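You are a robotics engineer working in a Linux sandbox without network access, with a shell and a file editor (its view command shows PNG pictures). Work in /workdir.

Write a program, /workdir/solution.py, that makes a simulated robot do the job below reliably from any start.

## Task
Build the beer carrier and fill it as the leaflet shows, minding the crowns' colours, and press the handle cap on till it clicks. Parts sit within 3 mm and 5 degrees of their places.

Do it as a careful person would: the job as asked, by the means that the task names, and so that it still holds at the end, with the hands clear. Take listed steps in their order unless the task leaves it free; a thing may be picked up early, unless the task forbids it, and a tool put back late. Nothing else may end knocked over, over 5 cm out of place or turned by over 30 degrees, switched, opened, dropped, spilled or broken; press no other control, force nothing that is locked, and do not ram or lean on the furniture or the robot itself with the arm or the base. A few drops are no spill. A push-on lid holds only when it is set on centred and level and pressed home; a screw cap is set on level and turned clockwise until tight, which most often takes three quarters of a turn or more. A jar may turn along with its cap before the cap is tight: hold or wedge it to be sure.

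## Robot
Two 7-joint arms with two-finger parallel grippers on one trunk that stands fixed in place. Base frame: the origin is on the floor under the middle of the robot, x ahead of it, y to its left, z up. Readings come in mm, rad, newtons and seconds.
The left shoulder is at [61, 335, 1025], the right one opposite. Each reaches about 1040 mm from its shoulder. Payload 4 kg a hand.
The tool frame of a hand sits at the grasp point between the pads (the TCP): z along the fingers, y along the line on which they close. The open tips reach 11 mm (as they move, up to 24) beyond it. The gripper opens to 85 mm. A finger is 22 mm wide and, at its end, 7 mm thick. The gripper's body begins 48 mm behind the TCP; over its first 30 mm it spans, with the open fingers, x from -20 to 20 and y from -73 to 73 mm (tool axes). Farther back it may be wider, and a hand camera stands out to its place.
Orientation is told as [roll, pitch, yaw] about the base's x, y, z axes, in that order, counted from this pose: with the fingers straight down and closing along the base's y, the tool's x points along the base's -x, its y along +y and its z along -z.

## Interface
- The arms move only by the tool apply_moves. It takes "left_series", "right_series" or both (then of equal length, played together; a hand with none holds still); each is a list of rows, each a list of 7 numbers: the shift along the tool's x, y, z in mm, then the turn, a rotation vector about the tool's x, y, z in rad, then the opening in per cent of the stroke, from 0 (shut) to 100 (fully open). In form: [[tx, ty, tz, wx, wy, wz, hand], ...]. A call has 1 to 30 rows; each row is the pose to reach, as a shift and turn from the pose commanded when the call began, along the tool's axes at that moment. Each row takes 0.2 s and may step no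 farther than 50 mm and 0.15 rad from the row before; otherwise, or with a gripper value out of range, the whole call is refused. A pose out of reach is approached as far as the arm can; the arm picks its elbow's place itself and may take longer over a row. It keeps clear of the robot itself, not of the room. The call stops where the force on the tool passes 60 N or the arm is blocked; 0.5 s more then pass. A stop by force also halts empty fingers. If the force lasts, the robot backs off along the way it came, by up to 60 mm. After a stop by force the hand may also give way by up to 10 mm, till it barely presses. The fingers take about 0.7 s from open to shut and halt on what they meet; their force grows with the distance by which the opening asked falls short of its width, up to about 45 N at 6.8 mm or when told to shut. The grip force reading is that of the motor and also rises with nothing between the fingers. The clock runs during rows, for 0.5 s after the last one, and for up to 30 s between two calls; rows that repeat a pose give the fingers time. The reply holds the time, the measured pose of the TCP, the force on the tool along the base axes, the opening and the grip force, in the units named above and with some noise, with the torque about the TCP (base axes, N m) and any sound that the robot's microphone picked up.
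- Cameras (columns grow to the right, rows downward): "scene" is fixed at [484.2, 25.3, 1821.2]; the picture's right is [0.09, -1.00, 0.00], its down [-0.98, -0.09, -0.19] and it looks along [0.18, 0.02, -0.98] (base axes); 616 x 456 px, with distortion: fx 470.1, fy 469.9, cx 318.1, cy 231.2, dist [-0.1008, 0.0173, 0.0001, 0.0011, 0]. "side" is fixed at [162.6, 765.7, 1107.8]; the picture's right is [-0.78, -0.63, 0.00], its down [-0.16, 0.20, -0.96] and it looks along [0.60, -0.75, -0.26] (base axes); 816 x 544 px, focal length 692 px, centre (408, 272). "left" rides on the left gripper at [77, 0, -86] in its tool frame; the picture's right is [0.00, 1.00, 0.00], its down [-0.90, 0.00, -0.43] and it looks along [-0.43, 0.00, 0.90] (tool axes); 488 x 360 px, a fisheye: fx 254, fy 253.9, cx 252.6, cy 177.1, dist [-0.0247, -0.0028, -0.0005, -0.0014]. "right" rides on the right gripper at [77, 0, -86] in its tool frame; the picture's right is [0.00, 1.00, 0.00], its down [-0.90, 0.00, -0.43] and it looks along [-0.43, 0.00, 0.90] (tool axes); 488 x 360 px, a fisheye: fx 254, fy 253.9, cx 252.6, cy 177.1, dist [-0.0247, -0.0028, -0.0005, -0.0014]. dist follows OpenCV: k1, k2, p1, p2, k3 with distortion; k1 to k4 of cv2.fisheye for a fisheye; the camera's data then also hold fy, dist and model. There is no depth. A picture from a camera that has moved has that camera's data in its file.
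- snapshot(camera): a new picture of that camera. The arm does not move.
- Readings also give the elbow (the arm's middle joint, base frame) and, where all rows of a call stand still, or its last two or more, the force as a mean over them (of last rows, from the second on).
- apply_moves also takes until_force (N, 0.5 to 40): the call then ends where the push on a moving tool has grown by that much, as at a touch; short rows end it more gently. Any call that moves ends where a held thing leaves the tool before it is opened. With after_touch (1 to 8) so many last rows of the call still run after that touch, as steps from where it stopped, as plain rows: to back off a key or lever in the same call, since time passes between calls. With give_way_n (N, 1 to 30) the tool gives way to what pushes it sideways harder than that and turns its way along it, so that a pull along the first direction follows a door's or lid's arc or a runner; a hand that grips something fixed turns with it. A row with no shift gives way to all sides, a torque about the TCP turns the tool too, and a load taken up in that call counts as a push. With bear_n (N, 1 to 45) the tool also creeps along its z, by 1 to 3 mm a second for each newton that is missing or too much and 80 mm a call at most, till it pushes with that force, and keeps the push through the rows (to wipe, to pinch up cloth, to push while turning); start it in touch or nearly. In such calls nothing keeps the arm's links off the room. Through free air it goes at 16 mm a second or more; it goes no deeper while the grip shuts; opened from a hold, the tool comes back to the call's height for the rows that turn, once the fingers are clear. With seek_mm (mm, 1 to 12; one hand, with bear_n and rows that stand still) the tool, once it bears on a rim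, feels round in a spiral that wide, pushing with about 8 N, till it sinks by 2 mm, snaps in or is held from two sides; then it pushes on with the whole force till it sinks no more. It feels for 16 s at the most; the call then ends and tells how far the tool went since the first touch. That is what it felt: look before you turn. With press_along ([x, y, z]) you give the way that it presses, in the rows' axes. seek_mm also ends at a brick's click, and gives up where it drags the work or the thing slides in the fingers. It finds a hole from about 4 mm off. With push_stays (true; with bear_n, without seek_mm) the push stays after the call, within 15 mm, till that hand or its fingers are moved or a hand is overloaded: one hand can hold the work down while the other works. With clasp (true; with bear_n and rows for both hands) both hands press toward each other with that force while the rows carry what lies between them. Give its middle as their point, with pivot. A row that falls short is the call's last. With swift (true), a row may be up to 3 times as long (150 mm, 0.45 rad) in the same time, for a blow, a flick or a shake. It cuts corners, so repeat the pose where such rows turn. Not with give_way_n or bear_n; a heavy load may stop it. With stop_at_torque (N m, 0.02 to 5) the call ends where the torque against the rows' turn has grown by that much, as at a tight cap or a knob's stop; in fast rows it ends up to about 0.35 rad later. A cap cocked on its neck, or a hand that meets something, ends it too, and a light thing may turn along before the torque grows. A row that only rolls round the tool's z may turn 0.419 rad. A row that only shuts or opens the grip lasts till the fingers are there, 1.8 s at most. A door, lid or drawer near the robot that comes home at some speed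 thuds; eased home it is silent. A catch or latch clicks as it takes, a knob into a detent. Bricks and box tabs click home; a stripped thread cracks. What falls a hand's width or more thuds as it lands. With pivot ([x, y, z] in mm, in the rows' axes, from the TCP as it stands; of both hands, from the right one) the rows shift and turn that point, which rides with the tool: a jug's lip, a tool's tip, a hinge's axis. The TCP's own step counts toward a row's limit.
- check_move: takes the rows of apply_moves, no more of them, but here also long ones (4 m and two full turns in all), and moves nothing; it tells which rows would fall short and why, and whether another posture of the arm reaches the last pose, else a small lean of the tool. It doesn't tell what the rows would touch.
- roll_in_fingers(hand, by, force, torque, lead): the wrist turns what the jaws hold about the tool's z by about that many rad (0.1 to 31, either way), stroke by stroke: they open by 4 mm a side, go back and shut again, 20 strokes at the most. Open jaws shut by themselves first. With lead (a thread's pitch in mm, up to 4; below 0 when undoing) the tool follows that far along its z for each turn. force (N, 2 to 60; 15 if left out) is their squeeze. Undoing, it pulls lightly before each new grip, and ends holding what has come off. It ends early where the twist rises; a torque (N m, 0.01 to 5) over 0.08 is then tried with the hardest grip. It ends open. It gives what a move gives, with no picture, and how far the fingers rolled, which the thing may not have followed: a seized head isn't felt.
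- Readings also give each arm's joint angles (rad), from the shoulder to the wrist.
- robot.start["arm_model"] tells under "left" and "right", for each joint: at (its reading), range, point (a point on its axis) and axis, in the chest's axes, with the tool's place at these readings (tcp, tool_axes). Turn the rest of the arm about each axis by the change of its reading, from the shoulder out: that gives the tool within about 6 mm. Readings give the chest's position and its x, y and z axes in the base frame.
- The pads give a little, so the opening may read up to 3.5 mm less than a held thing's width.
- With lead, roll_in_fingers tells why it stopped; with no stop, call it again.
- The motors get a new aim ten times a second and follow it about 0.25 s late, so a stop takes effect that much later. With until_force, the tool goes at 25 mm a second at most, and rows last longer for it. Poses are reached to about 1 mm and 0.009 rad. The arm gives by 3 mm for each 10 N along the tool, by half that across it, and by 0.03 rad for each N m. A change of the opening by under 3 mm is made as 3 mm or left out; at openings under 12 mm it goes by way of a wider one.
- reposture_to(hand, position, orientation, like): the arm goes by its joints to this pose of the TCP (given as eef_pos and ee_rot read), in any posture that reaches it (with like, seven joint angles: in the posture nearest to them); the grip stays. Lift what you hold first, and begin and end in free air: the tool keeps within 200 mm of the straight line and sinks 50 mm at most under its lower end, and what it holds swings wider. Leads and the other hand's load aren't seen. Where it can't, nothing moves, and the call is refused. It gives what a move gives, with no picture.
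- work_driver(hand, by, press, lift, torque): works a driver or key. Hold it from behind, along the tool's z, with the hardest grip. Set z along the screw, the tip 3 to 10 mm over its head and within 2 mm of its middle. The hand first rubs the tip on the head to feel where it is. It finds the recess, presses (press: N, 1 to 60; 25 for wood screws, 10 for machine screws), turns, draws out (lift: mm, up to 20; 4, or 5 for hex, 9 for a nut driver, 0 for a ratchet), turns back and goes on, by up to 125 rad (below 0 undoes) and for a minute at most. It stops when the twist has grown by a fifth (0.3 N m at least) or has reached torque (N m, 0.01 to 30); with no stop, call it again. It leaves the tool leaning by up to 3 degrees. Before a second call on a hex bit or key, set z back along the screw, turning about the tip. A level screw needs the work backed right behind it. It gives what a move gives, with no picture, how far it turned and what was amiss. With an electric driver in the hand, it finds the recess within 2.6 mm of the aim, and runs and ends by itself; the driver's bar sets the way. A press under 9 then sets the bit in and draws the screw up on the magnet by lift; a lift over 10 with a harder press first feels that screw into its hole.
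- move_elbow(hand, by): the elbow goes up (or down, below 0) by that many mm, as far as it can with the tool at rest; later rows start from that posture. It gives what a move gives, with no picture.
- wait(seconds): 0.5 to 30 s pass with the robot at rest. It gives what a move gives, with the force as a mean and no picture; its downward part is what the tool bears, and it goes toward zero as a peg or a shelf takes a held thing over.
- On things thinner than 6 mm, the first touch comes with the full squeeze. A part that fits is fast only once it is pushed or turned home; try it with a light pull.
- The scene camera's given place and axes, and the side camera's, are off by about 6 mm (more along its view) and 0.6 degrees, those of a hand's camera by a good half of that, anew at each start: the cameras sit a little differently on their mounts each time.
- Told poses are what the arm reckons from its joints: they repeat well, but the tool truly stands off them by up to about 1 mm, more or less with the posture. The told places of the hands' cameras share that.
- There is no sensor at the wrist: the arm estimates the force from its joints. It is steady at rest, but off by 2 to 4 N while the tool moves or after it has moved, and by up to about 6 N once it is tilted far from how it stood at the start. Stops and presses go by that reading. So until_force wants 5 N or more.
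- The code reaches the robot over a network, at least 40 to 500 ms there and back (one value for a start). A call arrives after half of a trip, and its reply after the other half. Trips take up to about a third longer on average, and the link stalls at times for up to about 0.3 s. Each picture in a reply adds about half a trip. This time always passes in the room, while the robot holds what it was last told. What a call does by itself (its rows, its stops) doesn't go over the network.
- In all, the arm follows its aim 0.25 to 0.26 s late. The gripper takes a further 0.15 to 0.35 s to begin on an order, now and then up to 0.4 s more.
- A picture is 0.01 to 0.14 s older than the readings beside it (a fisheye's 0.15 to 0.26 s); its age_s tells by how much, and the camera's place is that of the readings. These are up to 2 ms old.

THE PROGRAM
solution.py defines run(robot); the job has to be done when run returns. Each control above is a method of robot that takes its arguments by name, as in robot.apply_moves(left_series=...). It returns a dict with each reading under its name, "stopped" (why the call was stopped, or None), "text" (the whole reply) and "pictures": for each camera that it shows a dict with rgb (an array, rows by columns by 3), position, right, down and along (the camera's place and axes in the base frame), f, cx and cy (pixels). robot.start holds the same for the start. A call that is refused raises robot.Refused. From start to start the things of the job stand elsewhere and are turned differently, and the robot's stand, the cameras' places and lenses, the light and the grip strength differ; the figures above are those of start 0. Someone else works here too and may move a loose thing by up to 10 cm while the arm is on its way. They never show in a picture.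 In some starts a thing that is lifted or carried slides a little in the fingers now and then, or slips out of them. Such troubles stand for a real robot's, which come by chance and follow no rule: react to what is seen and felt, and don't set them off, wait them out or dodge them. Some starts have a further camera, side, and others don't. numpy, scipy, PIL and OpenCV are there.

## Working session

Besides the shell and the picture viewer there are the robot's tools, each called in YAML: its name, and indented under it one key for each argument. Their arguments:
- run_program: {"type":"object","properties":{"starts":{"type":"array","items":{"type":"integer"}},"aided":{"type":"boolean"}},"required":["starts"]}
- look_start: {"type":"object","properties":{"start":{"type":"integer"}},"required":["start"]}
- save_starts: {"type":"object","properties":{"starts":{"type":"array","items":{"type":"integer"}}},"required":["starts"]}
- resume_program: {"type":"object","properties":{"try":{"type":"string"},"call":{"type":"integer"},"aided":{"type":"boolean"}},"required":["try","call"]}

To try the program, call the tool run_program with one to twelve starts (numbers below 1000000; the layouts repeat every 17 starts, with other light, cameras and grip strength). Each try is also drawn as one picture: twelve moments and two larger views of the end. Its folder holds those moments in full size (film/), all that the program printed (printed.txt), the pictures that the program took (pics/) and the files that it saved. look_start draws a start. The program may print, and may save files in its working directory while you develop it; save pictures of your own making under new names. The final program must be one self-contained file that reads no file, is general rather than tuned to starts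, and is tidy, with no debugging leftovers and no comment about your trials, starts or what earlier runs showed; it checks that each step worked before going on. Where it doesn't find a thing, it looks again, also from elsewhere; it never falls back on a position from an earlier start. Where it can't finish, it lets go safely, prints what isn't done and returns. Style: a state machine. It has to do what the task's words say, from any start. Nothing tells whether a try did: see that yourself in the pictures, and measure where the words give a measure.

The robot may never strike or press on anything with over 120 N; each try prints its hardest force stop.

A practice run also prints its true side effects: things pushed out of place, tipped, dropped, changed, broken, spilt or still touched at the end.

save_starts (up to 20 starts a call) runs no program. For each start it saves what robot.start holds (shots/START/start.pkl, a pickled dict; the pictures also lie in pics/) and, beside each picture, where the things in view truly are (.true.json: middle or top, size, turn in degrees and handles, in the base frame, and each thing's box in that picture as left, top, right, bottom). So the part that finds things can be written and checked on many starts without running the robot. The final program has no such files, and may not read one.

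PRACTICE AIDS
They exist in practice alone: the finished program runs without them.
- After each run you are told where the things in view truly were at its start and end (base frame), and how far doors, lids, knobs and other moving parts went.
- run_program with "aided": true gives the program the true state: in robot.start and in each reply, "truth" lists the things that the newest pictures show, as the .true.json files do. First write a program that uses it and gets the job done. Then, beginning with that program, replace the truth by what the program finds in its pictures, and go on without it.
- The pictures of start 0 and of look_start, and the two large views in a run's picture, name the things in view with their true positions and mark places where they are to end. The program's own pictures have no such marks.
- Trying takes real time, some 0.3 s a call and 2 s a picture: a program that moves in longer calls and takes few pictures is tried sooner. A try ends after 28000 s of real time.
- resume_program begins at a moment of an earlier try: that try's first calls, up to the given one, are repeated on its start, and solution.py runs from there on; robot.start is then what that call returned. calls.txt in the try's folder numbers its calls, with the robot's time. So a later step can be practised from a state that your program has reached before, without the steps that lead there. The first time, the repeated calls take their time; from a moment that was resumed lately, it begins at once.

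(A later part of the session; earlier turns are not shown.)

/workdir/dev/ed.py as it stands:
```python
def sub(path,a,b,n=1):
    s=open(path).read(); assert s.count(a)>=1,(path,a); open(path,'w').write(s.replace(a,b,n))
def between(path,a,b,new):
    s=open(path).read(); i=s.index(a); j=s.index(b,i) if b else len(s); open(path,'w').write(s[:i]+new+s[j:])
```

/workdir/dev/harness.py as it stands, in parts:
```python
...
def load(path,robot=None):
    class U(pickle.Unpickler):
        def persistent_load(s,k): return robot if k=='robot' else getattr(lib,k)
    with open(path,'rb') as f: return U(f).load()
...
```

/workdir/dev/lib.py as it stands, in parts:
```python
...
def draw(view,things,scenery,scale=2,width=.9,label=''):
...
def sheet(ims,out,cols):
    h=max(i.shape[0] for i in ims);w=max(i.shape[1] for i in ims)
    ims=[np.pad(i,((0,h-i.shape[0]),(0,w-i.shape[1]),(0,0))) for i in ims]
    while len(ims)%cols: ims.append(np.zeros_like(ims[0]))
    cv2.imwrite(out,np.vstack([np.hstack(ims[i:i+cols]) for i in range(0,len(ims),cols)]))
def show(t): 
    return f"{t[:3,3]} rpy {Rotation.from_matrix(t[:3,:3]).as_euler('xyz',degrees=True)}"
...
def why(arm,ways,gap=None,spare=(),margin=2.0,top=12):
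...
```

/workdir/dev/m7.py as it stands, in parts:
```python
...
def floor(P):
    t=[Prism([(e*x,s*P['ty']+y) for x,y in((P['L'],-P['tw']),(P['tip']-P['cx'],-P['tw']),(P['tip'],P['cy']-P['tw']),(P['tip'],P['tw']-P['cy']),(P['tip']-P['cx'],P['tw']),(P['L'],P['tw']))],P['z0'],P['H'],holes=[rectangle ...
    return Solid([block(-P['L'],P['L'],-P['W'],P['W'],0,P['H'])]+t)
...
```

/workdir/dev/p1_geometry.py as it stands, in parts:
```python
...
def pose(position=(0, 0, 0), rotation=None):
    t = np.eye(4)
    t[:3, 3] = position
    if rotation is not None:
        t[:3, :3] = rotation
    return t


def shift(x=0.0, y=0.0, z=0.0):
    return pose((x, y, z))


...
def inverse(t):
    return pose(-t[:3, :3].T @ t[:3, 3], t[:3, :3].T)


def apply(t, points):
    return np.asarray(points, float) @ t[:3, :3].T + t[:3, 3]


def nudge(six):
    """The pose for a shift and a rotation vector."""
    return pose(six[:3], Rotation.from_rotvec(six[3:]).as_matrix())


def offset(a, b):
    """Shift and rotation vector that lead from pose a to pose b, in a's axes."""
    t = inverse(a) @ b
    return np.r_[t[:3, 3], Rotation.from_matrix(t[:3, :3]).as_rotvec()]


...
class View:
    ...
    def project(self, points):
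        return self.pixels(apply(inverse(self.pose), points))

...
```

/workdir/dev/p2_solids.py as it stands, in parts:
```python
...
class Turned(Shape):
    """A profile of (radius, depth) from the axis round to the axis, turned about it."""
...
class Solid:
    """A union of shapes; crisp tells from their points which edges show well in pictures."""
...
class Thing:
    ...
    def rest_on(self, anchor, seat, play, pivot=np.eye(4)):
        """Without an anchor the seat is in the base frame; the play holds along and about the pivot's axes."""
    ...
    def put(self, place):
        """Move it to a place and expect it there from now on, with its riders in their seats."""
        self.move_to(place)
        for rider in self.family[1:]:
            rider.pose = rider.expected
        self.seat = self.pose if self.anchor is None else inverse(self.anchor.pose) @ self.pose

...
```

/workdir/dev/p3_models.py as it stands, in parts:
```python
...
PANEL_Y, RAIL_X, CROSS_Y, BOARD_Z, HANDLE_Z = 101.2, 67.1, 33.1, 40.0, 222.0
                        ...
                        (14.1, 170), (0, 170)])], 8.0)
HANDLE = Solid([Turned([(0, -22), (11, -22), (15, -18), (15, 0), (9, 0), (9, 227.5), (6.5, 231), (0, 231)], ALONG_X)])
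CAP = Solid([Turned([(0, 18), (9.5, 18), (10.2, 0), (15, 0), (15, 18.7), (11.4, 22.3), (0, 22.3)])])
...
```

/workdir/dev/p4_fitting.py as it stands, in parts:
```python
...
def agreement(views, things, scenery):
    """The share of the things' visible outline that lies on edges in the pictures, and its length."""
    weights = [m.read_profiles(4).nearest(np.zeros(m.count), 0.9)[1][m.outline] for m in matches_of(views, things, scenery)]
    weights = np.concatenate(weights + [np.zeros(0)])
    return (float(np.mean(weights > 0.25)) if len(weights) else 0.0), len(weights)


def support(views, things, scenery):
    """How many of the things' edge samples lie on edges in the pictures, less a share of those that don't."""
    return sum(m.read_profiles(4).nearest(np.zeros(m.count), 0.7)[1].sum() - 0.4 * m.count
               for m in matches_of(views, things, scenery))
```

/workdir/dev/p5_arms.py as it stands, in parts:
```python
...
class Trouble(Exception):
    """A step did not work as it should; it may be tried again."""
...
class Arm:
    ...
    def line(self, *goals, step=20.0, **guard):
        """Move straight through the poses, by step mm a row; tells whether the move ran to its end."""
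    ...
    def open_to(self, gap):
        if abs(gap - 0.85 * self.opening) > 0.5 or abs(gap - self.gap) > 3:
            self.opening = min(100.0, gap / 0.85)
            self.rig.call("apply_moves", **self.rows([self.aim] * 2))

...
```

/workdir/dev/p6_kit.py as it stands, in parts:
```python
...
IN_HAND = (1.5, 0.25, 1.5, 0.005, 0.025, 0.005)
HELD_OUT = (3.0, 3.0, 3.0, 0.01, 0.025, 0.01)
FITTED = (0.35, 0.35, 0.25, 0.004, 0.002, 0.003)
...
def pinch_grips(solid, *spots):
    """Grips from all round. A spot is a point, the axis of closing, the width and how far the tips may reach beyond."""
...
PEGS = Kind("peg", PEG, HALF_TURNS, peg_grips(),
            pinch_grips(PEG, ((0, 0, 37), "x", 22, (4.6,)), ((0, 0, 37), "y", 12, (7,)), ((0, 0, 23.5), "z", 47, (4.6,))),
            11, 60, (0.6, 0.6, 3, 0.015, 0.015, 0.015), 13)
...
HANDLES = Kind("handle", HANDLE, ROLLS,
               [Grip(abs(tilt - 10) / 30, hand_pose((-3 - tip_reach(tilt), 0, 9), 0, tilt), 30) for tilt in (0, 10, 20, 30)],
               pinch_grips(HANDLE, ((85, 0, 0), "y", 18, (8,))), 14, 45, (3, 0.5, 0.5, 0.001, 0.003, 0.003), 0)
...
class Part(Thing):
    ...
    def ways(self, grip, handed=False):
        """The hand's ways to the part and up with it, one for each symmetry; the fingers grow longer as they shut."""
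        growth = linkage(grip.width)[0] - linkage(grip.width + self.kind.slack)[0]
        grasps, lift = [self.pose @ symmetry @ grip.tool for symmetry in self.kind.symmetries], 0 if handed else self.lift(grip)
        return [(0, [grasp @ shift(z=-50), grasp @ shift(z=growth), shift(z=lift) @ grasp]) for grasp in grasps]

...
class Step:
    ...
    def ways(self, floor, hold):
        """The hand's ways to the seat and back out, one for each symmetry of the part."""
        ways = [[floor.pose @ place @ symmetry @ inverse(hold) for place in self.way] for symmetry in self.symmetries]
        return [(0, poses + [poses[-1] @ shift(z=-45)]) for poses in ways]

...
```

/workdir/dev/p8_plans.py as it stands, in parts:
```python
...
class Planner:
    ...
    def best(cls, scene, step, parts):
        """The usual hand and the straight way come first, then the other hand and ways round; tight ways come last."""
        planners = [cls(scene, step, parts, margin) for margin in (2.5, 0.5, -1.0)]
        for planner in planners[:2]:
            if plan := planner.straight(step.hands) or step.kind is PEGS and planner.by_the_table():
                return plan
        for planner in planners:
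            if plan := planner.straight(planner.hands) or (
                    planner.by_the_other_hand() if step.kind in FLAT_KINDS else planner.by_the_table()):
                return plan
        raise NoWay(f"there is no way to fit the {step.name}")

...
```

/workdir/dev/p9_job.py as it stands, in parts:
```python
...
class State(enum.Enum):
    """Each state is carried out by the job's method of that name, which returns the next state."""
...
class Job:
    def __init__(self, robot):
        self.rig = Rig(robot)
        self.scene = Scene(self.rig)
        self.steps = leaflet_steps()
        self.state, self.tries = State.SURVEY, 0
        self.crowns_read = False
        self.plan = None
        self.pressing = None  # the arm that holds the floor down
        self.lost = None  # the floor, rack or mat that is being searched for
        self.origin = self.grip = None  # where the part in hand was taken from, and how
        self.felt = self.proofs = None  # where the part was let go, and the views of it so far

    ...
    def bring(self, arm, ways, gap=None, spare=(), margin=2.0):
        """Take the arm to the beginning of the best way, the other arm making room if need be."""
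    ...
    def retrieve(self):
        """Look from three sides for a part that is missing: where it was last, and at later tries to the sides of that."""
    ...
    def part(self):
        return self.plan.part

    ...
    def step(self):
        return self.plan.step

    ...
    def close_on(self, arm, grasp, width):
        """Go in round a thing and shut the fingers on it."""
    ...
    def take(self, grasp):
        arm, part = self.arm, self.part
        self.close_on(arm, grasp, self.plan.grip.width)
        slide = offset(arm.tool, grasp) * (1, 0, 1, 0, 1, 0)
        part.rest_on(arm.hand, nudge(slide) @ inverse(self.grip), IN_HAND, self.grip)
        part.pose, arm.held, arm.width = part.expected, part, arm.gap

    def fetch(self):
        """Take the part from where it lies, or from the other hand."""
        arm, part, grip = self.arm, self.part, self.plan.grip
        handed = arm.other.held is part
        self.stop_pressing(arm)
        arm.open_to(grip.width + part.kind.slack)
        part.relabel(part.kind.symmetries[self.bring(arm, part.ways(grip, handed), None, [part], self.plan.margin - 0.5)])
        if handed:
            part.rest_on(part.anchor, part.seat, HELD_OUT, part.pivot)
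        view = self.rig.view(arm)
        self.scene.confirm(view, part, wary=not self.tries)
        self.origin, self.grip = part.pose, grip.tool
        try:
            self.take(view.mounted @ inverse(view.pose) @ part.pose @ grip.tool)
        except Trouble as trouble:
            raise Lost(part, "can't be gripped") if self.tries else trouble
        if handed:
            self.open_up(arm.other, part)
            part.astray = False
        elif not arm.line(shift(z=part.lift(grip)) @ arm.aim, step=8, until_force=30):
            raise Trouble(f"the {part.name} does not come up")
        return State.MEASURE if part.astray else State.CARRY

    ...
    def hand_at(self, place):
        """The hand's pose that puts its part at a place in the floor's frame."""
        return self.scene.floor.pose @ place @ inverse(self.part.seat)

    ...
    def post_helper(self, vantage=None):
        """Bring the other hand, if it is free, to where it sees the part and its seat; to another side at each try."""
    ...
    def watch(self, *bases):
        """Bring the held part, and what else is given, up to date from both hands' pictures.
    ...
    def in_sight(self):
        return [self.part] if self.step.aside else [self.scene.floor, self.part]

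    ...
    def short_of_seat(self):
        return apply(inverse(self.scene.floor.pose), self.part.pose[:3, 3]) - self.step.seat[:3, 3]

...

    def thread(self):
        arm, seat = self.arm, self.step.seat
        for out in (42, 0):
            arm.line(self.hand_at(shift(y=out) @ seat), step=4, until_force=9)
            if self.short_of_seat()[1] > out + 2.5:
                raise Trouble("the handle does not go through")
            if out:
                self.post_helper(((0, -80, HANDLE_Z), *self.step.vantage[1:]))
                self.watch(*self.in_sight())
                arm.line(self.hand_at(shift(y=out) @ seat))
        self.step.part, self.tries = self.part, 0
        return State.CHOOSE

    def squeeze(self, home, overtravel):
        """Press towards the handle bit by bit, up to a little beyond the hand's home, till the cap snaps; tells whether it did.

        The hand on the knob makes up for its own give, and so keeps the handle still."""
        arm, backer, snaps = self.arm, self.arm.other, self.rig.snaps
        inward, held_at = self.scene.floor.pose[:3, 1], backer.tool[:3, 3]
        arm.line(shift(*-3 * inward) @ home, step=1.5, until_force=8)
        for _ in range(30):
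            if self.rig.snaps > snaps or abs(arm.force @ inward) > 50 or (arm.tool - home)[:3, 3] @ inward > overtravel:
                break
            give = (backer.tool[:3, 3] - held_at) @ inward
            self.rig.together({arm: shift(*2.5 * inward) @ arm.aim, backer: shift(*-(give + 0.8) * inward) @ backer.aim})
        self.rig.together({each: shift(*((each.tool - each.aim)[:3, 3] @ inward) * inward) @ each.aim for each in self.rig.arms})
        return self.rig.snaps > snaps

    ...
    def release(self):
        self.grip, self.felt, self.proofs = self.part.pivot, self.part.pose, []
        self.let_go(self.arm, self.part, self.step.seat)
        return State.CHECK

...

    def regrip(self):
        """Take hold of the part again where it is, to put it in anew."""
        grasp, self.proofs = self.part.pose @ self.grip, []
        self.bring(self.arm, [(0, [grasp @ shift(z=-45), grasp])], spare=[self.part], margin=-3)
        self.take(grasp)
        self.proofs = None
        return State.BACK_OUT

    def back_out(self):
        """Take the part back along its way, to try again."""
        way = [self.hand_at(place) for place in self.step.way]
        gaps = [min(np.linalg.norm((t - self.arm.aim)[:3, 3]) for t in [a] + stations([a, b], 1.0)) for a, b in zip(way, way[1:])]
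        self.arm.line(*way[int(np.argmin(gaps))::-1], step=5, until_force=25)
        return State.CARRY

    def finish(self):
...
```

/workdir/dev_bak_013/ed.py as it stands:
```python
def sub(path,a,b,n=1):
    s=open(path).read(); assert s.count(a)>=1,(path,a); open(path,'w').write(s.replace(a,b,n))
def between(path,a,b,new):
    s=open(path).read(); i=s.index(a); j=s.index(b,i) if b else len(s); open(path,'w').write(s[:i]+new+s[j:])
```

View /workdir/v/a.png

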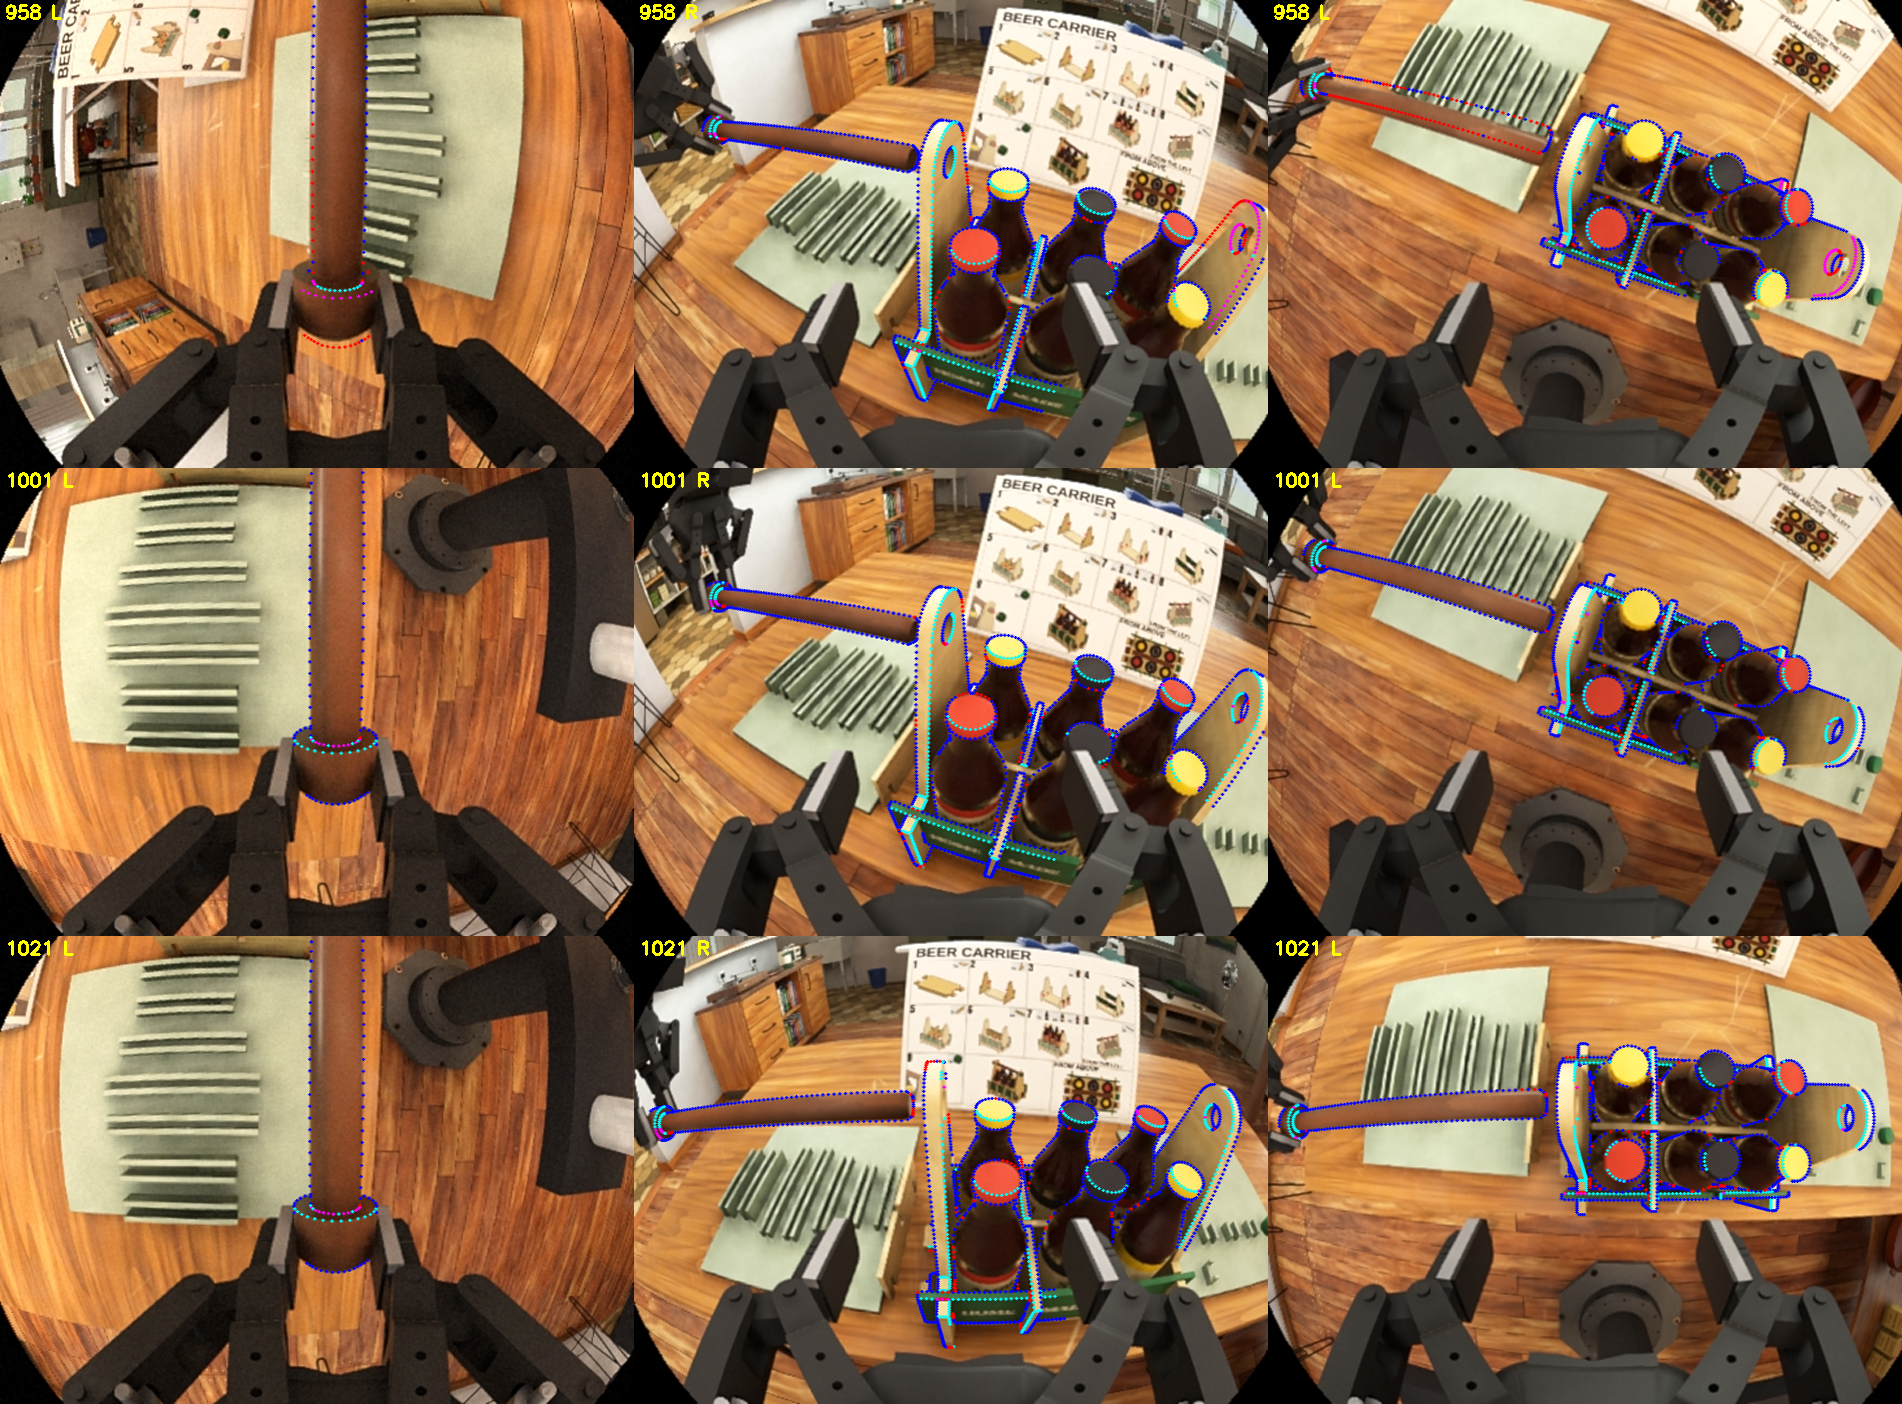

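```bash
cd /workdir/dev; python - <<'E'
import json,glob
for f in sorted(glob.glob('/workdir/shots/*/pics/*.true.json'))[:60]:
    t=json.load(open(f)); t=t['things'] if isinstance(t,dict) else t
    for x in t:
        if 'handle' in x['name']: print(f[-30:],x); break
    else: continue
    break
E
cat > hl.py <<'E'
from harness import *
import lib,glob
for run,tag in(('014_start31',983),('014_start31',975),('013_start24',680),('013_start24',672),('013_start24',683),('014_start31',986),('014_start31',1021),('014_start31',1001),('013_start21',609),('013_start24',662)):
    f=sorted(glob.glob(f'/workdir/runs/{run}/fit/{tag:04d}_*.pkl'))[0]; out=[]
    for L in(225,227,229,231,233):
        sc,views,bases,k=load(f); h=bases[-1]
        h.solid=Solid([Turned([(0,-22),(11,-22),(15,-18),(15,0),(9,0),(9,L-3.5),(6.5,L),(0,L)],ALONG_X)]); p=h.pose
        sc.fit(views,bases,REACHES); out.append(f"{L}: {support(views,[h],sc.things):.0f} ({offset(p,h.pose)[0]:.1f})")
    print(run,tag,len(views),*out)
E
OMP_NUM_THREADS=1 python hl.py
```

```text
014_start31 983 2 225: 74 (0.6) 227: 77 (0.4) 229: 84 (0.6) 231: 87 (0.4) 233: 88 (0.3)
014_start31 975 2 225: 92 (5.2) 227: 94 (4.9) 229: 96 (4.7) 231: 94 (4.5) 233: 92 (4.3)
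013_start24 680 2 225: 70 (6.3) 227: 74 (6.2) 229: 75 (6.5) 231: 76 (6.3) 233: 75 (6.1)
013_start24 672 2 225: 53 (4.2) 227: 56 (3.8) 229: 53 (-0.3) 231: 53 (-0.8) 233: 54 (-1.3)
013_start24 683 1 225: 26 (0.5) 227: 25 (0.5) 229: 26 (0.5) 231: 25 (0.5) 233: 26 (0.5)
014_start31 986 1 225: 19 (-0.3) 227: 19 (-0.3) 229: 19 (-0.3) 231: 19 (-0.3) 233: 19 (-0.3)
014_start31 1021 3 225: 170 (0.1) 227: 166 (-0.1) 229: 170 (-0.2) 231: 161 (-0.6) 233: 151 (-0.8)
014_start31 1001 3 225: 169 (0.5) 227: 175 (0.5) 229: 176 (0.3) 231: 165 (-0.1) 233: 168 (0.2)
013_start21 609 2 225: 94 (-0.1) 227: 93 (-0.5) 229: 91 (-1.5) 231: 81 (-7.0) 233: 78 (-7.7)
013_start24 662 2 225: 65 (-0.1) 227: 66 (-0.8) 229: 65 (-1.3) 231: 61 (-1.6) 233: 48 (-0.7)
```

```bash
cd /workdir/dev; python - <<'E'
from ed import *
sub('p3_models.py','(9, 227.5), (6.5, 231), (0, 231)','(9, 225.5), (6.5, 229), (0, 229)')
sub('p6_kit.py','''HELD_OUT =''','''ROD_IN_HAND = (1.5, 0.4, 1.5, 0.005, 0.025, 0.02)
HELD_OUT =''')
sub('p9_job.py','part.rest_on(arm.hand, nudge(slide) @ inverse(self.grip), IN_HAND, self.grip)','part.rest_on(arm.hand, nudge(slide) @ inverse(self.grip), ROD_IN_HAND if part.kind is HANDLES else IN_HAND, self.grip)')
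between('p9_job.py','    def thread(self):','    def squeeze(','''    def thread(self):
        """Push the handle through the first hole, swing it round that till it aims at the second, and push on."""
        arm, handle, seat = self.arm, self.part, self.step.seat
        for out in (42, 0):
            arm.line(self.hand_at(shift(y=out) @ seat), step=4, until_force=9)
            if self.short_of_seat()[1] > out + 2.5:
                raise Trouble("the handle does not go through")
            if out:
                self.post_helper(((0, -80, HANDLE_Z), *self.step.vantage[1:]))
                self.watch(*self.in_sight())
                hole = apply(inverse(handle.pose) @ self.scene.floor.pose, (0, PANEL_Y, HANDLE_Z))
                handle.put(handle.pose @ shift(0, *hole[1:]))
                arm.line(self.hand_at(shift(y=out) @ seat))
        self.step.part, self.tries = handle, 0
        return State.CHOOSE

''')
E
grep -n "def put" -B2 -A12 p2_solids.py; grep -n "def gripper_solid" -B12 -A48 p3_models.py
cat > wp.py <<'E'
from harness import *
job=load(sys.argv[1]); sc=job.scene; part=[p for p in sc.parts if p.astray][0]; print(part.name,show(part.pose),part.centre)
for arm in job.rig.arms:
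    for i,g in enumerate(part.grips):
        ws=[w for w in part.ways(g) if w[1][0][2,2]<-0.3]
        if ws and i%2==len(part.kind.grips)%2: print(arm.name[0],i,round(g.width),np.round(ws[0][1][0][:3,2],2),why(arm,ws,g.width+part.kind.slack,[part],-1))
E
OMP_NUM_THREADS=1 python wp.py ../runs/014_start30/ck/0100.pkl | grep -v "table\|mat -[1-9][0-9]" | head -60
```

```text
229-            thing.pose = pose(moved[:3, 3], Rotation.from_matrix(moved[:3, :3]).as_matrix())
230-
231:    def put(self, place):
232-        """Move it to a place and expect it there from now on, with its riders in their seats."""
233-        self.move_to(place)
234-        for rider in self.family[1:]:
235-            rider.pose = rider.expected
236-        self.seat = self.pose if self.anchor is None else inverse(self.anchor.pose) @ self.pose
237-
238-    def blocks(self, points, eye):
239-        back = inverse(self.pose)
240-        return self.solid.blocks(apply(back, points), apply(back, eye))
241-
242-    def clearance(self, balls, within=30.0):
243-        """The least gap to any of the balls (rows of centre and radius), told up to a limit."""
46-        np.maximum(np.abs(x) / length * 2, np.abs(y) / 135) > 0.99))
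47-
48-
49-def linkage(gap):
50-    """How far the fingertips have come forward at an opening, and where the outer knuckle is (y, z)."""
51-    across = 37 - (85.4 - gap) / 2
52-    ahead = math.sqrt(57.5 ** 2 - across ** 2) - 44
53-    swing = math.atan2(44 + ahead, across) - math.atan2(44, 37) - 0.117
54-    return ahead, np.array([30.6 + 31.7 * math.cos(swing), -83.5 + 31.7 * math.sin(swing)])
55-
56-
57-@functools.lru_cache(maxsize=None)
58:def gripper_solid(gap, pad=2.5):
59-    """What the hand hides from a camera, in tool axes, at an opening and grown by pad."""
60-    (z, knuckle), y = linkage(gap), gap / 2
61-    tip = rectangle(y - pad, y + 7.5 + pad, z - 27, z + 11 + pad)
62-    link = [(y - pad, z - 26 + pad), (y + 14 + pad, z - 23 + pad), (y + 31 + pad, z - 36 + pad),
63-            (knuckle[0] + 8 + pad, knuckle[1]), (knuckle[0], -92), (4, -92), (6 - pad, -72), (y - pad, z - 37)]
64-    prisms = [block(-20 - pad, 20 + pad, -38, 38, -100, -63 + pad), block(-60, -30, -25, 25, -128, -78),
65-              Prism(circle(40, corners=12), -150, -98), Prism(circle(48, corners=12), -350, -150)]
66-    for side in (1, -1):
67-        prisms.append(Prism([(side * u, v) for u, v in tip], -11 - pad, 11 + pad, ALONG_X))
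68-        prisms.append(Prism([(side * u, v) for u, v in link], -19.5 - pad, 19.5 + pad, ALONG_X))
69-    return Solid(prisms)
70-
71-
72-@functools.lru_cache(maxsize=None)
73-def gripper_balls(gap):
74-    """Balls (centre and radius, tool axes) that cover the hand and the wrist at an opening."""
75-    (z, knuckle), y = linkage(gap), gap / 2
76-    finger = [(x, y + 3.7, z + 7.3 - 7.5 * i, 3.9) for x in (-7.5, 0, 7.5) for i in range(5)]
77-    finger += [(x, y + u, z - v, 6) for x in (-8, 0, 8) for u, v in ((7, 31), (16, 35), (25, 40))]
78-    for share in (0.25, 0.5, 0.75, 1.0):
79-        u, v = np.array([y + 25, z - 40]) * (1 - share) + knuckle * share
80-        finger += [(x, u, v, 7.5) for x in (-12, 0, 12)]
81-    finger += [(x, y + 7 + (6 - y) * share, z - 33 - (44 + z) * share, 7) for x in (-13, 13) for share in (0.15, 0.4, 0.65)]
82-    half = finger + [(0, 22, -83, 21), (0, 42, -85, 16), (-46, 11, -92, 16), (-46, 11, -114, 16),
83-                     (64, 26, -154, 25)]
84-    middle = [(0, 0, -82, 21), (0, 0, -130, 42), (80, 0, -99, 22), (52, 0, -116, 12), (60, 0, -154, 26)]
85-    middle += [(0, 0, -165 - 30 * i, 48) for i in range(5)]
86-    return np.array(half + [(x, -u, v, r) for x, u, v, r in half] + middle, float)
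87-
88-
89-FINGER_HULL = np.array([(0, y, z, 26) for y in (-48, -16, 16, 48) for z in (-50, -25, 0)], float)
90-FLOOR = floor_solid()
91-PANEL = panel_solid()
92-RAIL = board_solid(244, (-PANEL_Y, PANEL_Y), (-CROSS_Y, CROSS_Y), 10.2)
93-CROSS_DIVIDER = board_solid(164, (-RAIL_X, RAIL_X), (0,))
94-LONG_DIVIDER = board_solid(191, (-CROSS_Y, CROSS_Y), ())
95-PEG = Solid([Prism(mirrored([(6, 0), (6, 19), (11, 19), (11, 47)]), -6, 6, ALONG_Y)], crisp=lambda x, y, z: z > 2)
96-BOTTLE = Solid([Turned([(0, 0), (27.4, 0), (27.4, 104), (20.3, 122), (12.7, 141), (12.7, 162), (14.5, 162),
97-                        (14.1, 170), (0, 170)])], 8.0)
98-HANDLE = Solid([Turned([(0, -22), (11, -22), (15, -18), (15, 0), (9, 0), (9, 225.5), (6.5, 229), (0, 229)], ALONG_X)])
99-CAP = Solid([Turned([(0, 18), (9.5, 18), (10.2, 0), (15, 0), (15, 18.7), (11.4, 22.3), (0, 22.3)])])
100-RACK = tray_solid(300, [(0, y, long, gap, 14) for y, long, gap in
101-                        zip(RACK_ROWS, (126, 126, 135, 135, 115, 100, 100), (4.8, 4.8, 3.3, 3.3, 3.3, 3.3, 3.3))])
102-MAT = tray_solid(310, [(PEG_COLUMN, y, 26, 6.9, 16) for y in PEG_ROWS])
103-TABLE = Solid([block(330, 1280, -590, 660, 690, TABLE_Z), block(-200, 1000, -1200, -590, 0, 930)])
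104-LEAFLET = Solid([Prism([(0, 0), (180, 0), (135, 275)], -260, 260, ALONG_Y)])
peg [ 629.75 -217.52  758.11] rpy [ -8.04 -85.38   5.87] [ 606.35 -216.62  759.99]
l 5 12 [ 0.82 -0.04 -0.57] 0:hand-handle -12.4
l 63 12 [-0.76  0.02 -0.65] 0:span
l 65 12 [-0.9   0.03 -0.43] 0:span
l 73 12 [-0.9   0.03 -0.43] 0:span
l 75 12 [-0.76  0.02 -0.65] 0:span
l 77 12 [-0.76  0.02 -0.65] 0:span
l 79 12 [-0.57  0.01 -0.82] 0:span
l 81 12 [-0.34  0.   -0.94] 0:span
l 83 12 [-0.08 -0.01 -1.  ] 0:span
l 85 12 [ 0.18 -0.02 -0.98] 0:span
l 87 12 [ 0.43 -0.03 -0.9 ] 0:hand-handle -5.1
l 89 12 [ 0.65 -0.03 -0.76] 0:hand-handle -7.2
l 91 12 [ 0.65 -0.03 -0.76] 0:hand-handle -10.3
l 93 12 [ 0.82 -0.04 -0.57] 0:hand-handle -12.1
l 95 12 [ 0.94 -0.04 -0.33] 0:hand-handle -11.8
l 101 12 [ 0.82 -0.04 -0.57] 0:hand-handle -12.1
l 103 12 [ 0.65 -0.03 -0.76] 0:hand-handle -10.3
l 105 12 [ 0.65 -0.03 -0.76] 0:hand-handle -7.2
l 107 12 [ 0.43 -0.03 -0.9 ] 0:hand-handle -5.1
l 109 12 [ 0.18 -0.02 -0.98] 0:span
l 111 12 [-0.08 -0.01 -1.  ] 0:span
l 113 12 [-0.34  0.   -0.94] 0:span
l 115 12 [-0.57  0.01 -0.82] 0:span
l 117 12 [-0.76  0.02 -0.65] 0:span
l 119 47 [-0.08 -0.71 -0.7 ] 0:hand-handle -11.5
l 121 47 [-0.07 -0.87 -0.49] 0:hand-handle -14.5
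l 129 47 [-0.01  0.86 -0.51] 0:span
l 131 47 [-0.03  0.7  -0.71] 0:span
l 133 47 [-0.03  0.7  -0.71] 0:span
l 135 47 [-0.05  0.49 -0.87] 0:span
l 137 47 [-0.07  0.25 -0.97] 0:span
l 139 47 [-0.08 -0.01 -1.  ] 0:span
l 141 47 [-0.09 -0.27 -0.96] 0:span
l 143 47 [-0.09 -0.51 -0.86] 0:hand-handle -11.4
l 145 47 [-0.08 -0.71 -0.7 ] 0:hand-handle -11.4
l 147 47 [-0.08 -0.71 -0.7 ] 0:hand-handle -11.5
l 149 47 [-0.07 -0.87 -0.49] 0:hand-handle -14.5
l 157 47 [-0.01  0.86 -0.51] 0:span
l 159 47 [-0.03  0.7  -0.71] 0:span
l 161 47 [-0.03  0.7  -0.71] 0:span
l 163 47 [-0.05  0.49 -0.87] 0:span
l 165 47 [-0.07  0.25 -0.97] 0:span
l 167 47 [-0.08 -0.01 -1.  ] 0:span
l 169 47 [-0.09 -0.27 -0.96] 0:span
l 171 47 [-0.09 -0.51 -0.86] 0:hand-handle -11.4
l 173 47 [-0.08 -0.71 -0.7 ] 0:hand-handle -11.4
r 5 12 [ 0.82 -0.04 -0.57] 0:hand-handle -12.4
r 63 12 [-0.76  0.02 -0.65] 0:span
r 65 12 [-0.9   0.03 -0.43] 0:span
r 73 12 [-0.9   0.03 -0.43] 0:span
r 75 12 [-0.76  0.02 -0.65] 0:span
r 77 12 [-0.76  0.02 -0.65] 0:span
r 79 12 [-0.57  0.01 -0.82] 0:span
r 81 12 [-0.34  0.   -0.94] 0:hand-bottle -24.5
r 83 12 [-0.08 -0.01 -1.  ] 0:hand-handle -3.4
r 85 12 [ 0.18 -0.02 -0.98] 0:hand-handle -3.6
r 87 12 [ 0.43 -0.03 -0.9 ] 0:hand-handle -5.1
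r 89 12 [ 0.65 -0.03 -0.76] 0:hand-handle -7.2
r 91 12 [ 0.65 -0.03 -0.76] 0:hand-handle -10.3
```

```bash
cd /workdir/dev; python - <<'E'
from ed import *
between('p9_job.py','    def regrip(self):','    def back_out(','''    def regrip(self):
        """Take hold of the part again where it is, by a usual grip, to put it in anew."""
        arm, part, self.proofs = self.arm, self.part, []
        width = part.kind.grips[0].width
        grips = [grip._replace(tool=symmetry @ grip.tool)
                 for grip in part.kind.grips for symmetry in part.kind.symmetries if grip.width == width]
        out = [part.pose] + [self.scene.floor.pose @ place for place in self.step.way[-2::-1]]
        ways = [(grip.cost, [part.pose @ grip.tool @ shift(z=-45)] + [place @ grip.tool for place in out]) for grip in grips]
        arm.open_to(width + part.kind.slack)
        self.plan = self.plan._replace(grip=grips[self.bring(arm, ways, spare=[part], margin=-3)], margin=-1)
        self.take(part.pose @ self.plan.grip.tool)
        self.proofs = None
        return State.BACK_OUT

''')
sub('p9_job.py','''        arm, part = self.arm, self.part
        self.close_on(arm, grasp, self.plan.grip.width)
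''','''        arm, part, grip = self.arm, self.part, self.plan.grip
        self.close_on(arm, grasp, grip.width)
''')
sub('p9_job.py','nudge(slide) @ inverse(self.grip), ROD_IN_HAND if part.kind is HANDLES else IN_HAND, self.grip)','nudge(slide) @ inverse(grip.tool), ROD_IN_HAND if part.kind is HANDLES else IN_HAND, grip.tool)')
sub('p9_job.py','self.origin, self.grip = part.pose, grip.tool','self.origin = part.pose')
sub('p9_job.py','self.origin = self.grip = None  # where the part in hand was taken from, and how','self.origin = None  # where the part in hand was taken from')
sub('p9_job.py','self.grip, self.felt, self.proofs = self.part.pivot, self.part.pose, []','self.felt, self.proofs = self.part.pose, []')
sub('p6_kit.py','''            pinch_grips(PEG, ((0, 0, 37), "x", 22, (4.6,)), ((0, 0, 37), "y", 12, (7,)), ((0, 0, 23.5), "z", 47, (4.6,))),''','''            pinch_grips(PEG, ((0, 0, 37), "x", 22, (4.6,)), ((0, 0, 37), "y", 12, (7,)), ((0, 0, 23.5), "z", 47, (4.6,)),
                        ((0, 0, 7), "x", 12, (4.6,)), ((0, 0, 15), "y", 12, (3,))),''')
sub('p8_plans.py','for margin in (2.5, 0.5, -1.0)]','for margin in (2.5, 0.5, -1.0, -4.0)]')
E
grep -n "self.grip\b" p9_job.py
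cat > rv.py <<'E'
"""python rv.py run tag...: redo a search for a dropped part and draw crops round the truth or the result"""
from harness import *
import glob
ims=[]
for a in sys.argv[1:]:
    run,tag=a.split(':'); f=glob.glob(f'/workdir/runs/{run}/fit/R{int(tag):04d}_*.pkl')[0]
    sc,views,part,corners=load(f); last=apply(part.last_seen,part.solid.centre); t=time.process_time()
    r=sc.retrieve(views,part,corners); print(a,part.name,r,part.centre,show(part.pose),'%.2f/%d'%agreement(views,[part],sc.things),f'cpu {time.process_time()-t:.0f}')
    c=part.centre if r else last*(1,1,0)+(0,0,765)
    for v in views:
        R=max(45,1.3*np.linalg.norm(part.solid.half)*254/np.linalg.norm(c-v.pose[:3,3])); s=min(200/R,5)
        im=np.pad(draw(v,[part],sc.things,s),((500,500),(500,500),(0,0))); x,y=(v.project(c)*s+500).astype(int)
        ims.append(im[y-200:y+200,x-200:x+200])
sheet(ims,'/workdir/v/a.png',3)
E
OMP_NUM_THREADS=1 python rv.py 014_start30:80 014_start31:297
```

```text
014_start30:80 peg True [ 631.24 -217.26  791.2 ] [ 636.49 -216.8   768.3 ] rpy [ -1.16  12.9  179.78] 0.73/148 cpu 62
014_start31:297 peg False [    0.      0.  -2976.5] [    0.     0. -3000.] rpy [0. 0. 0.] 0.00/0 cpu 63
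```

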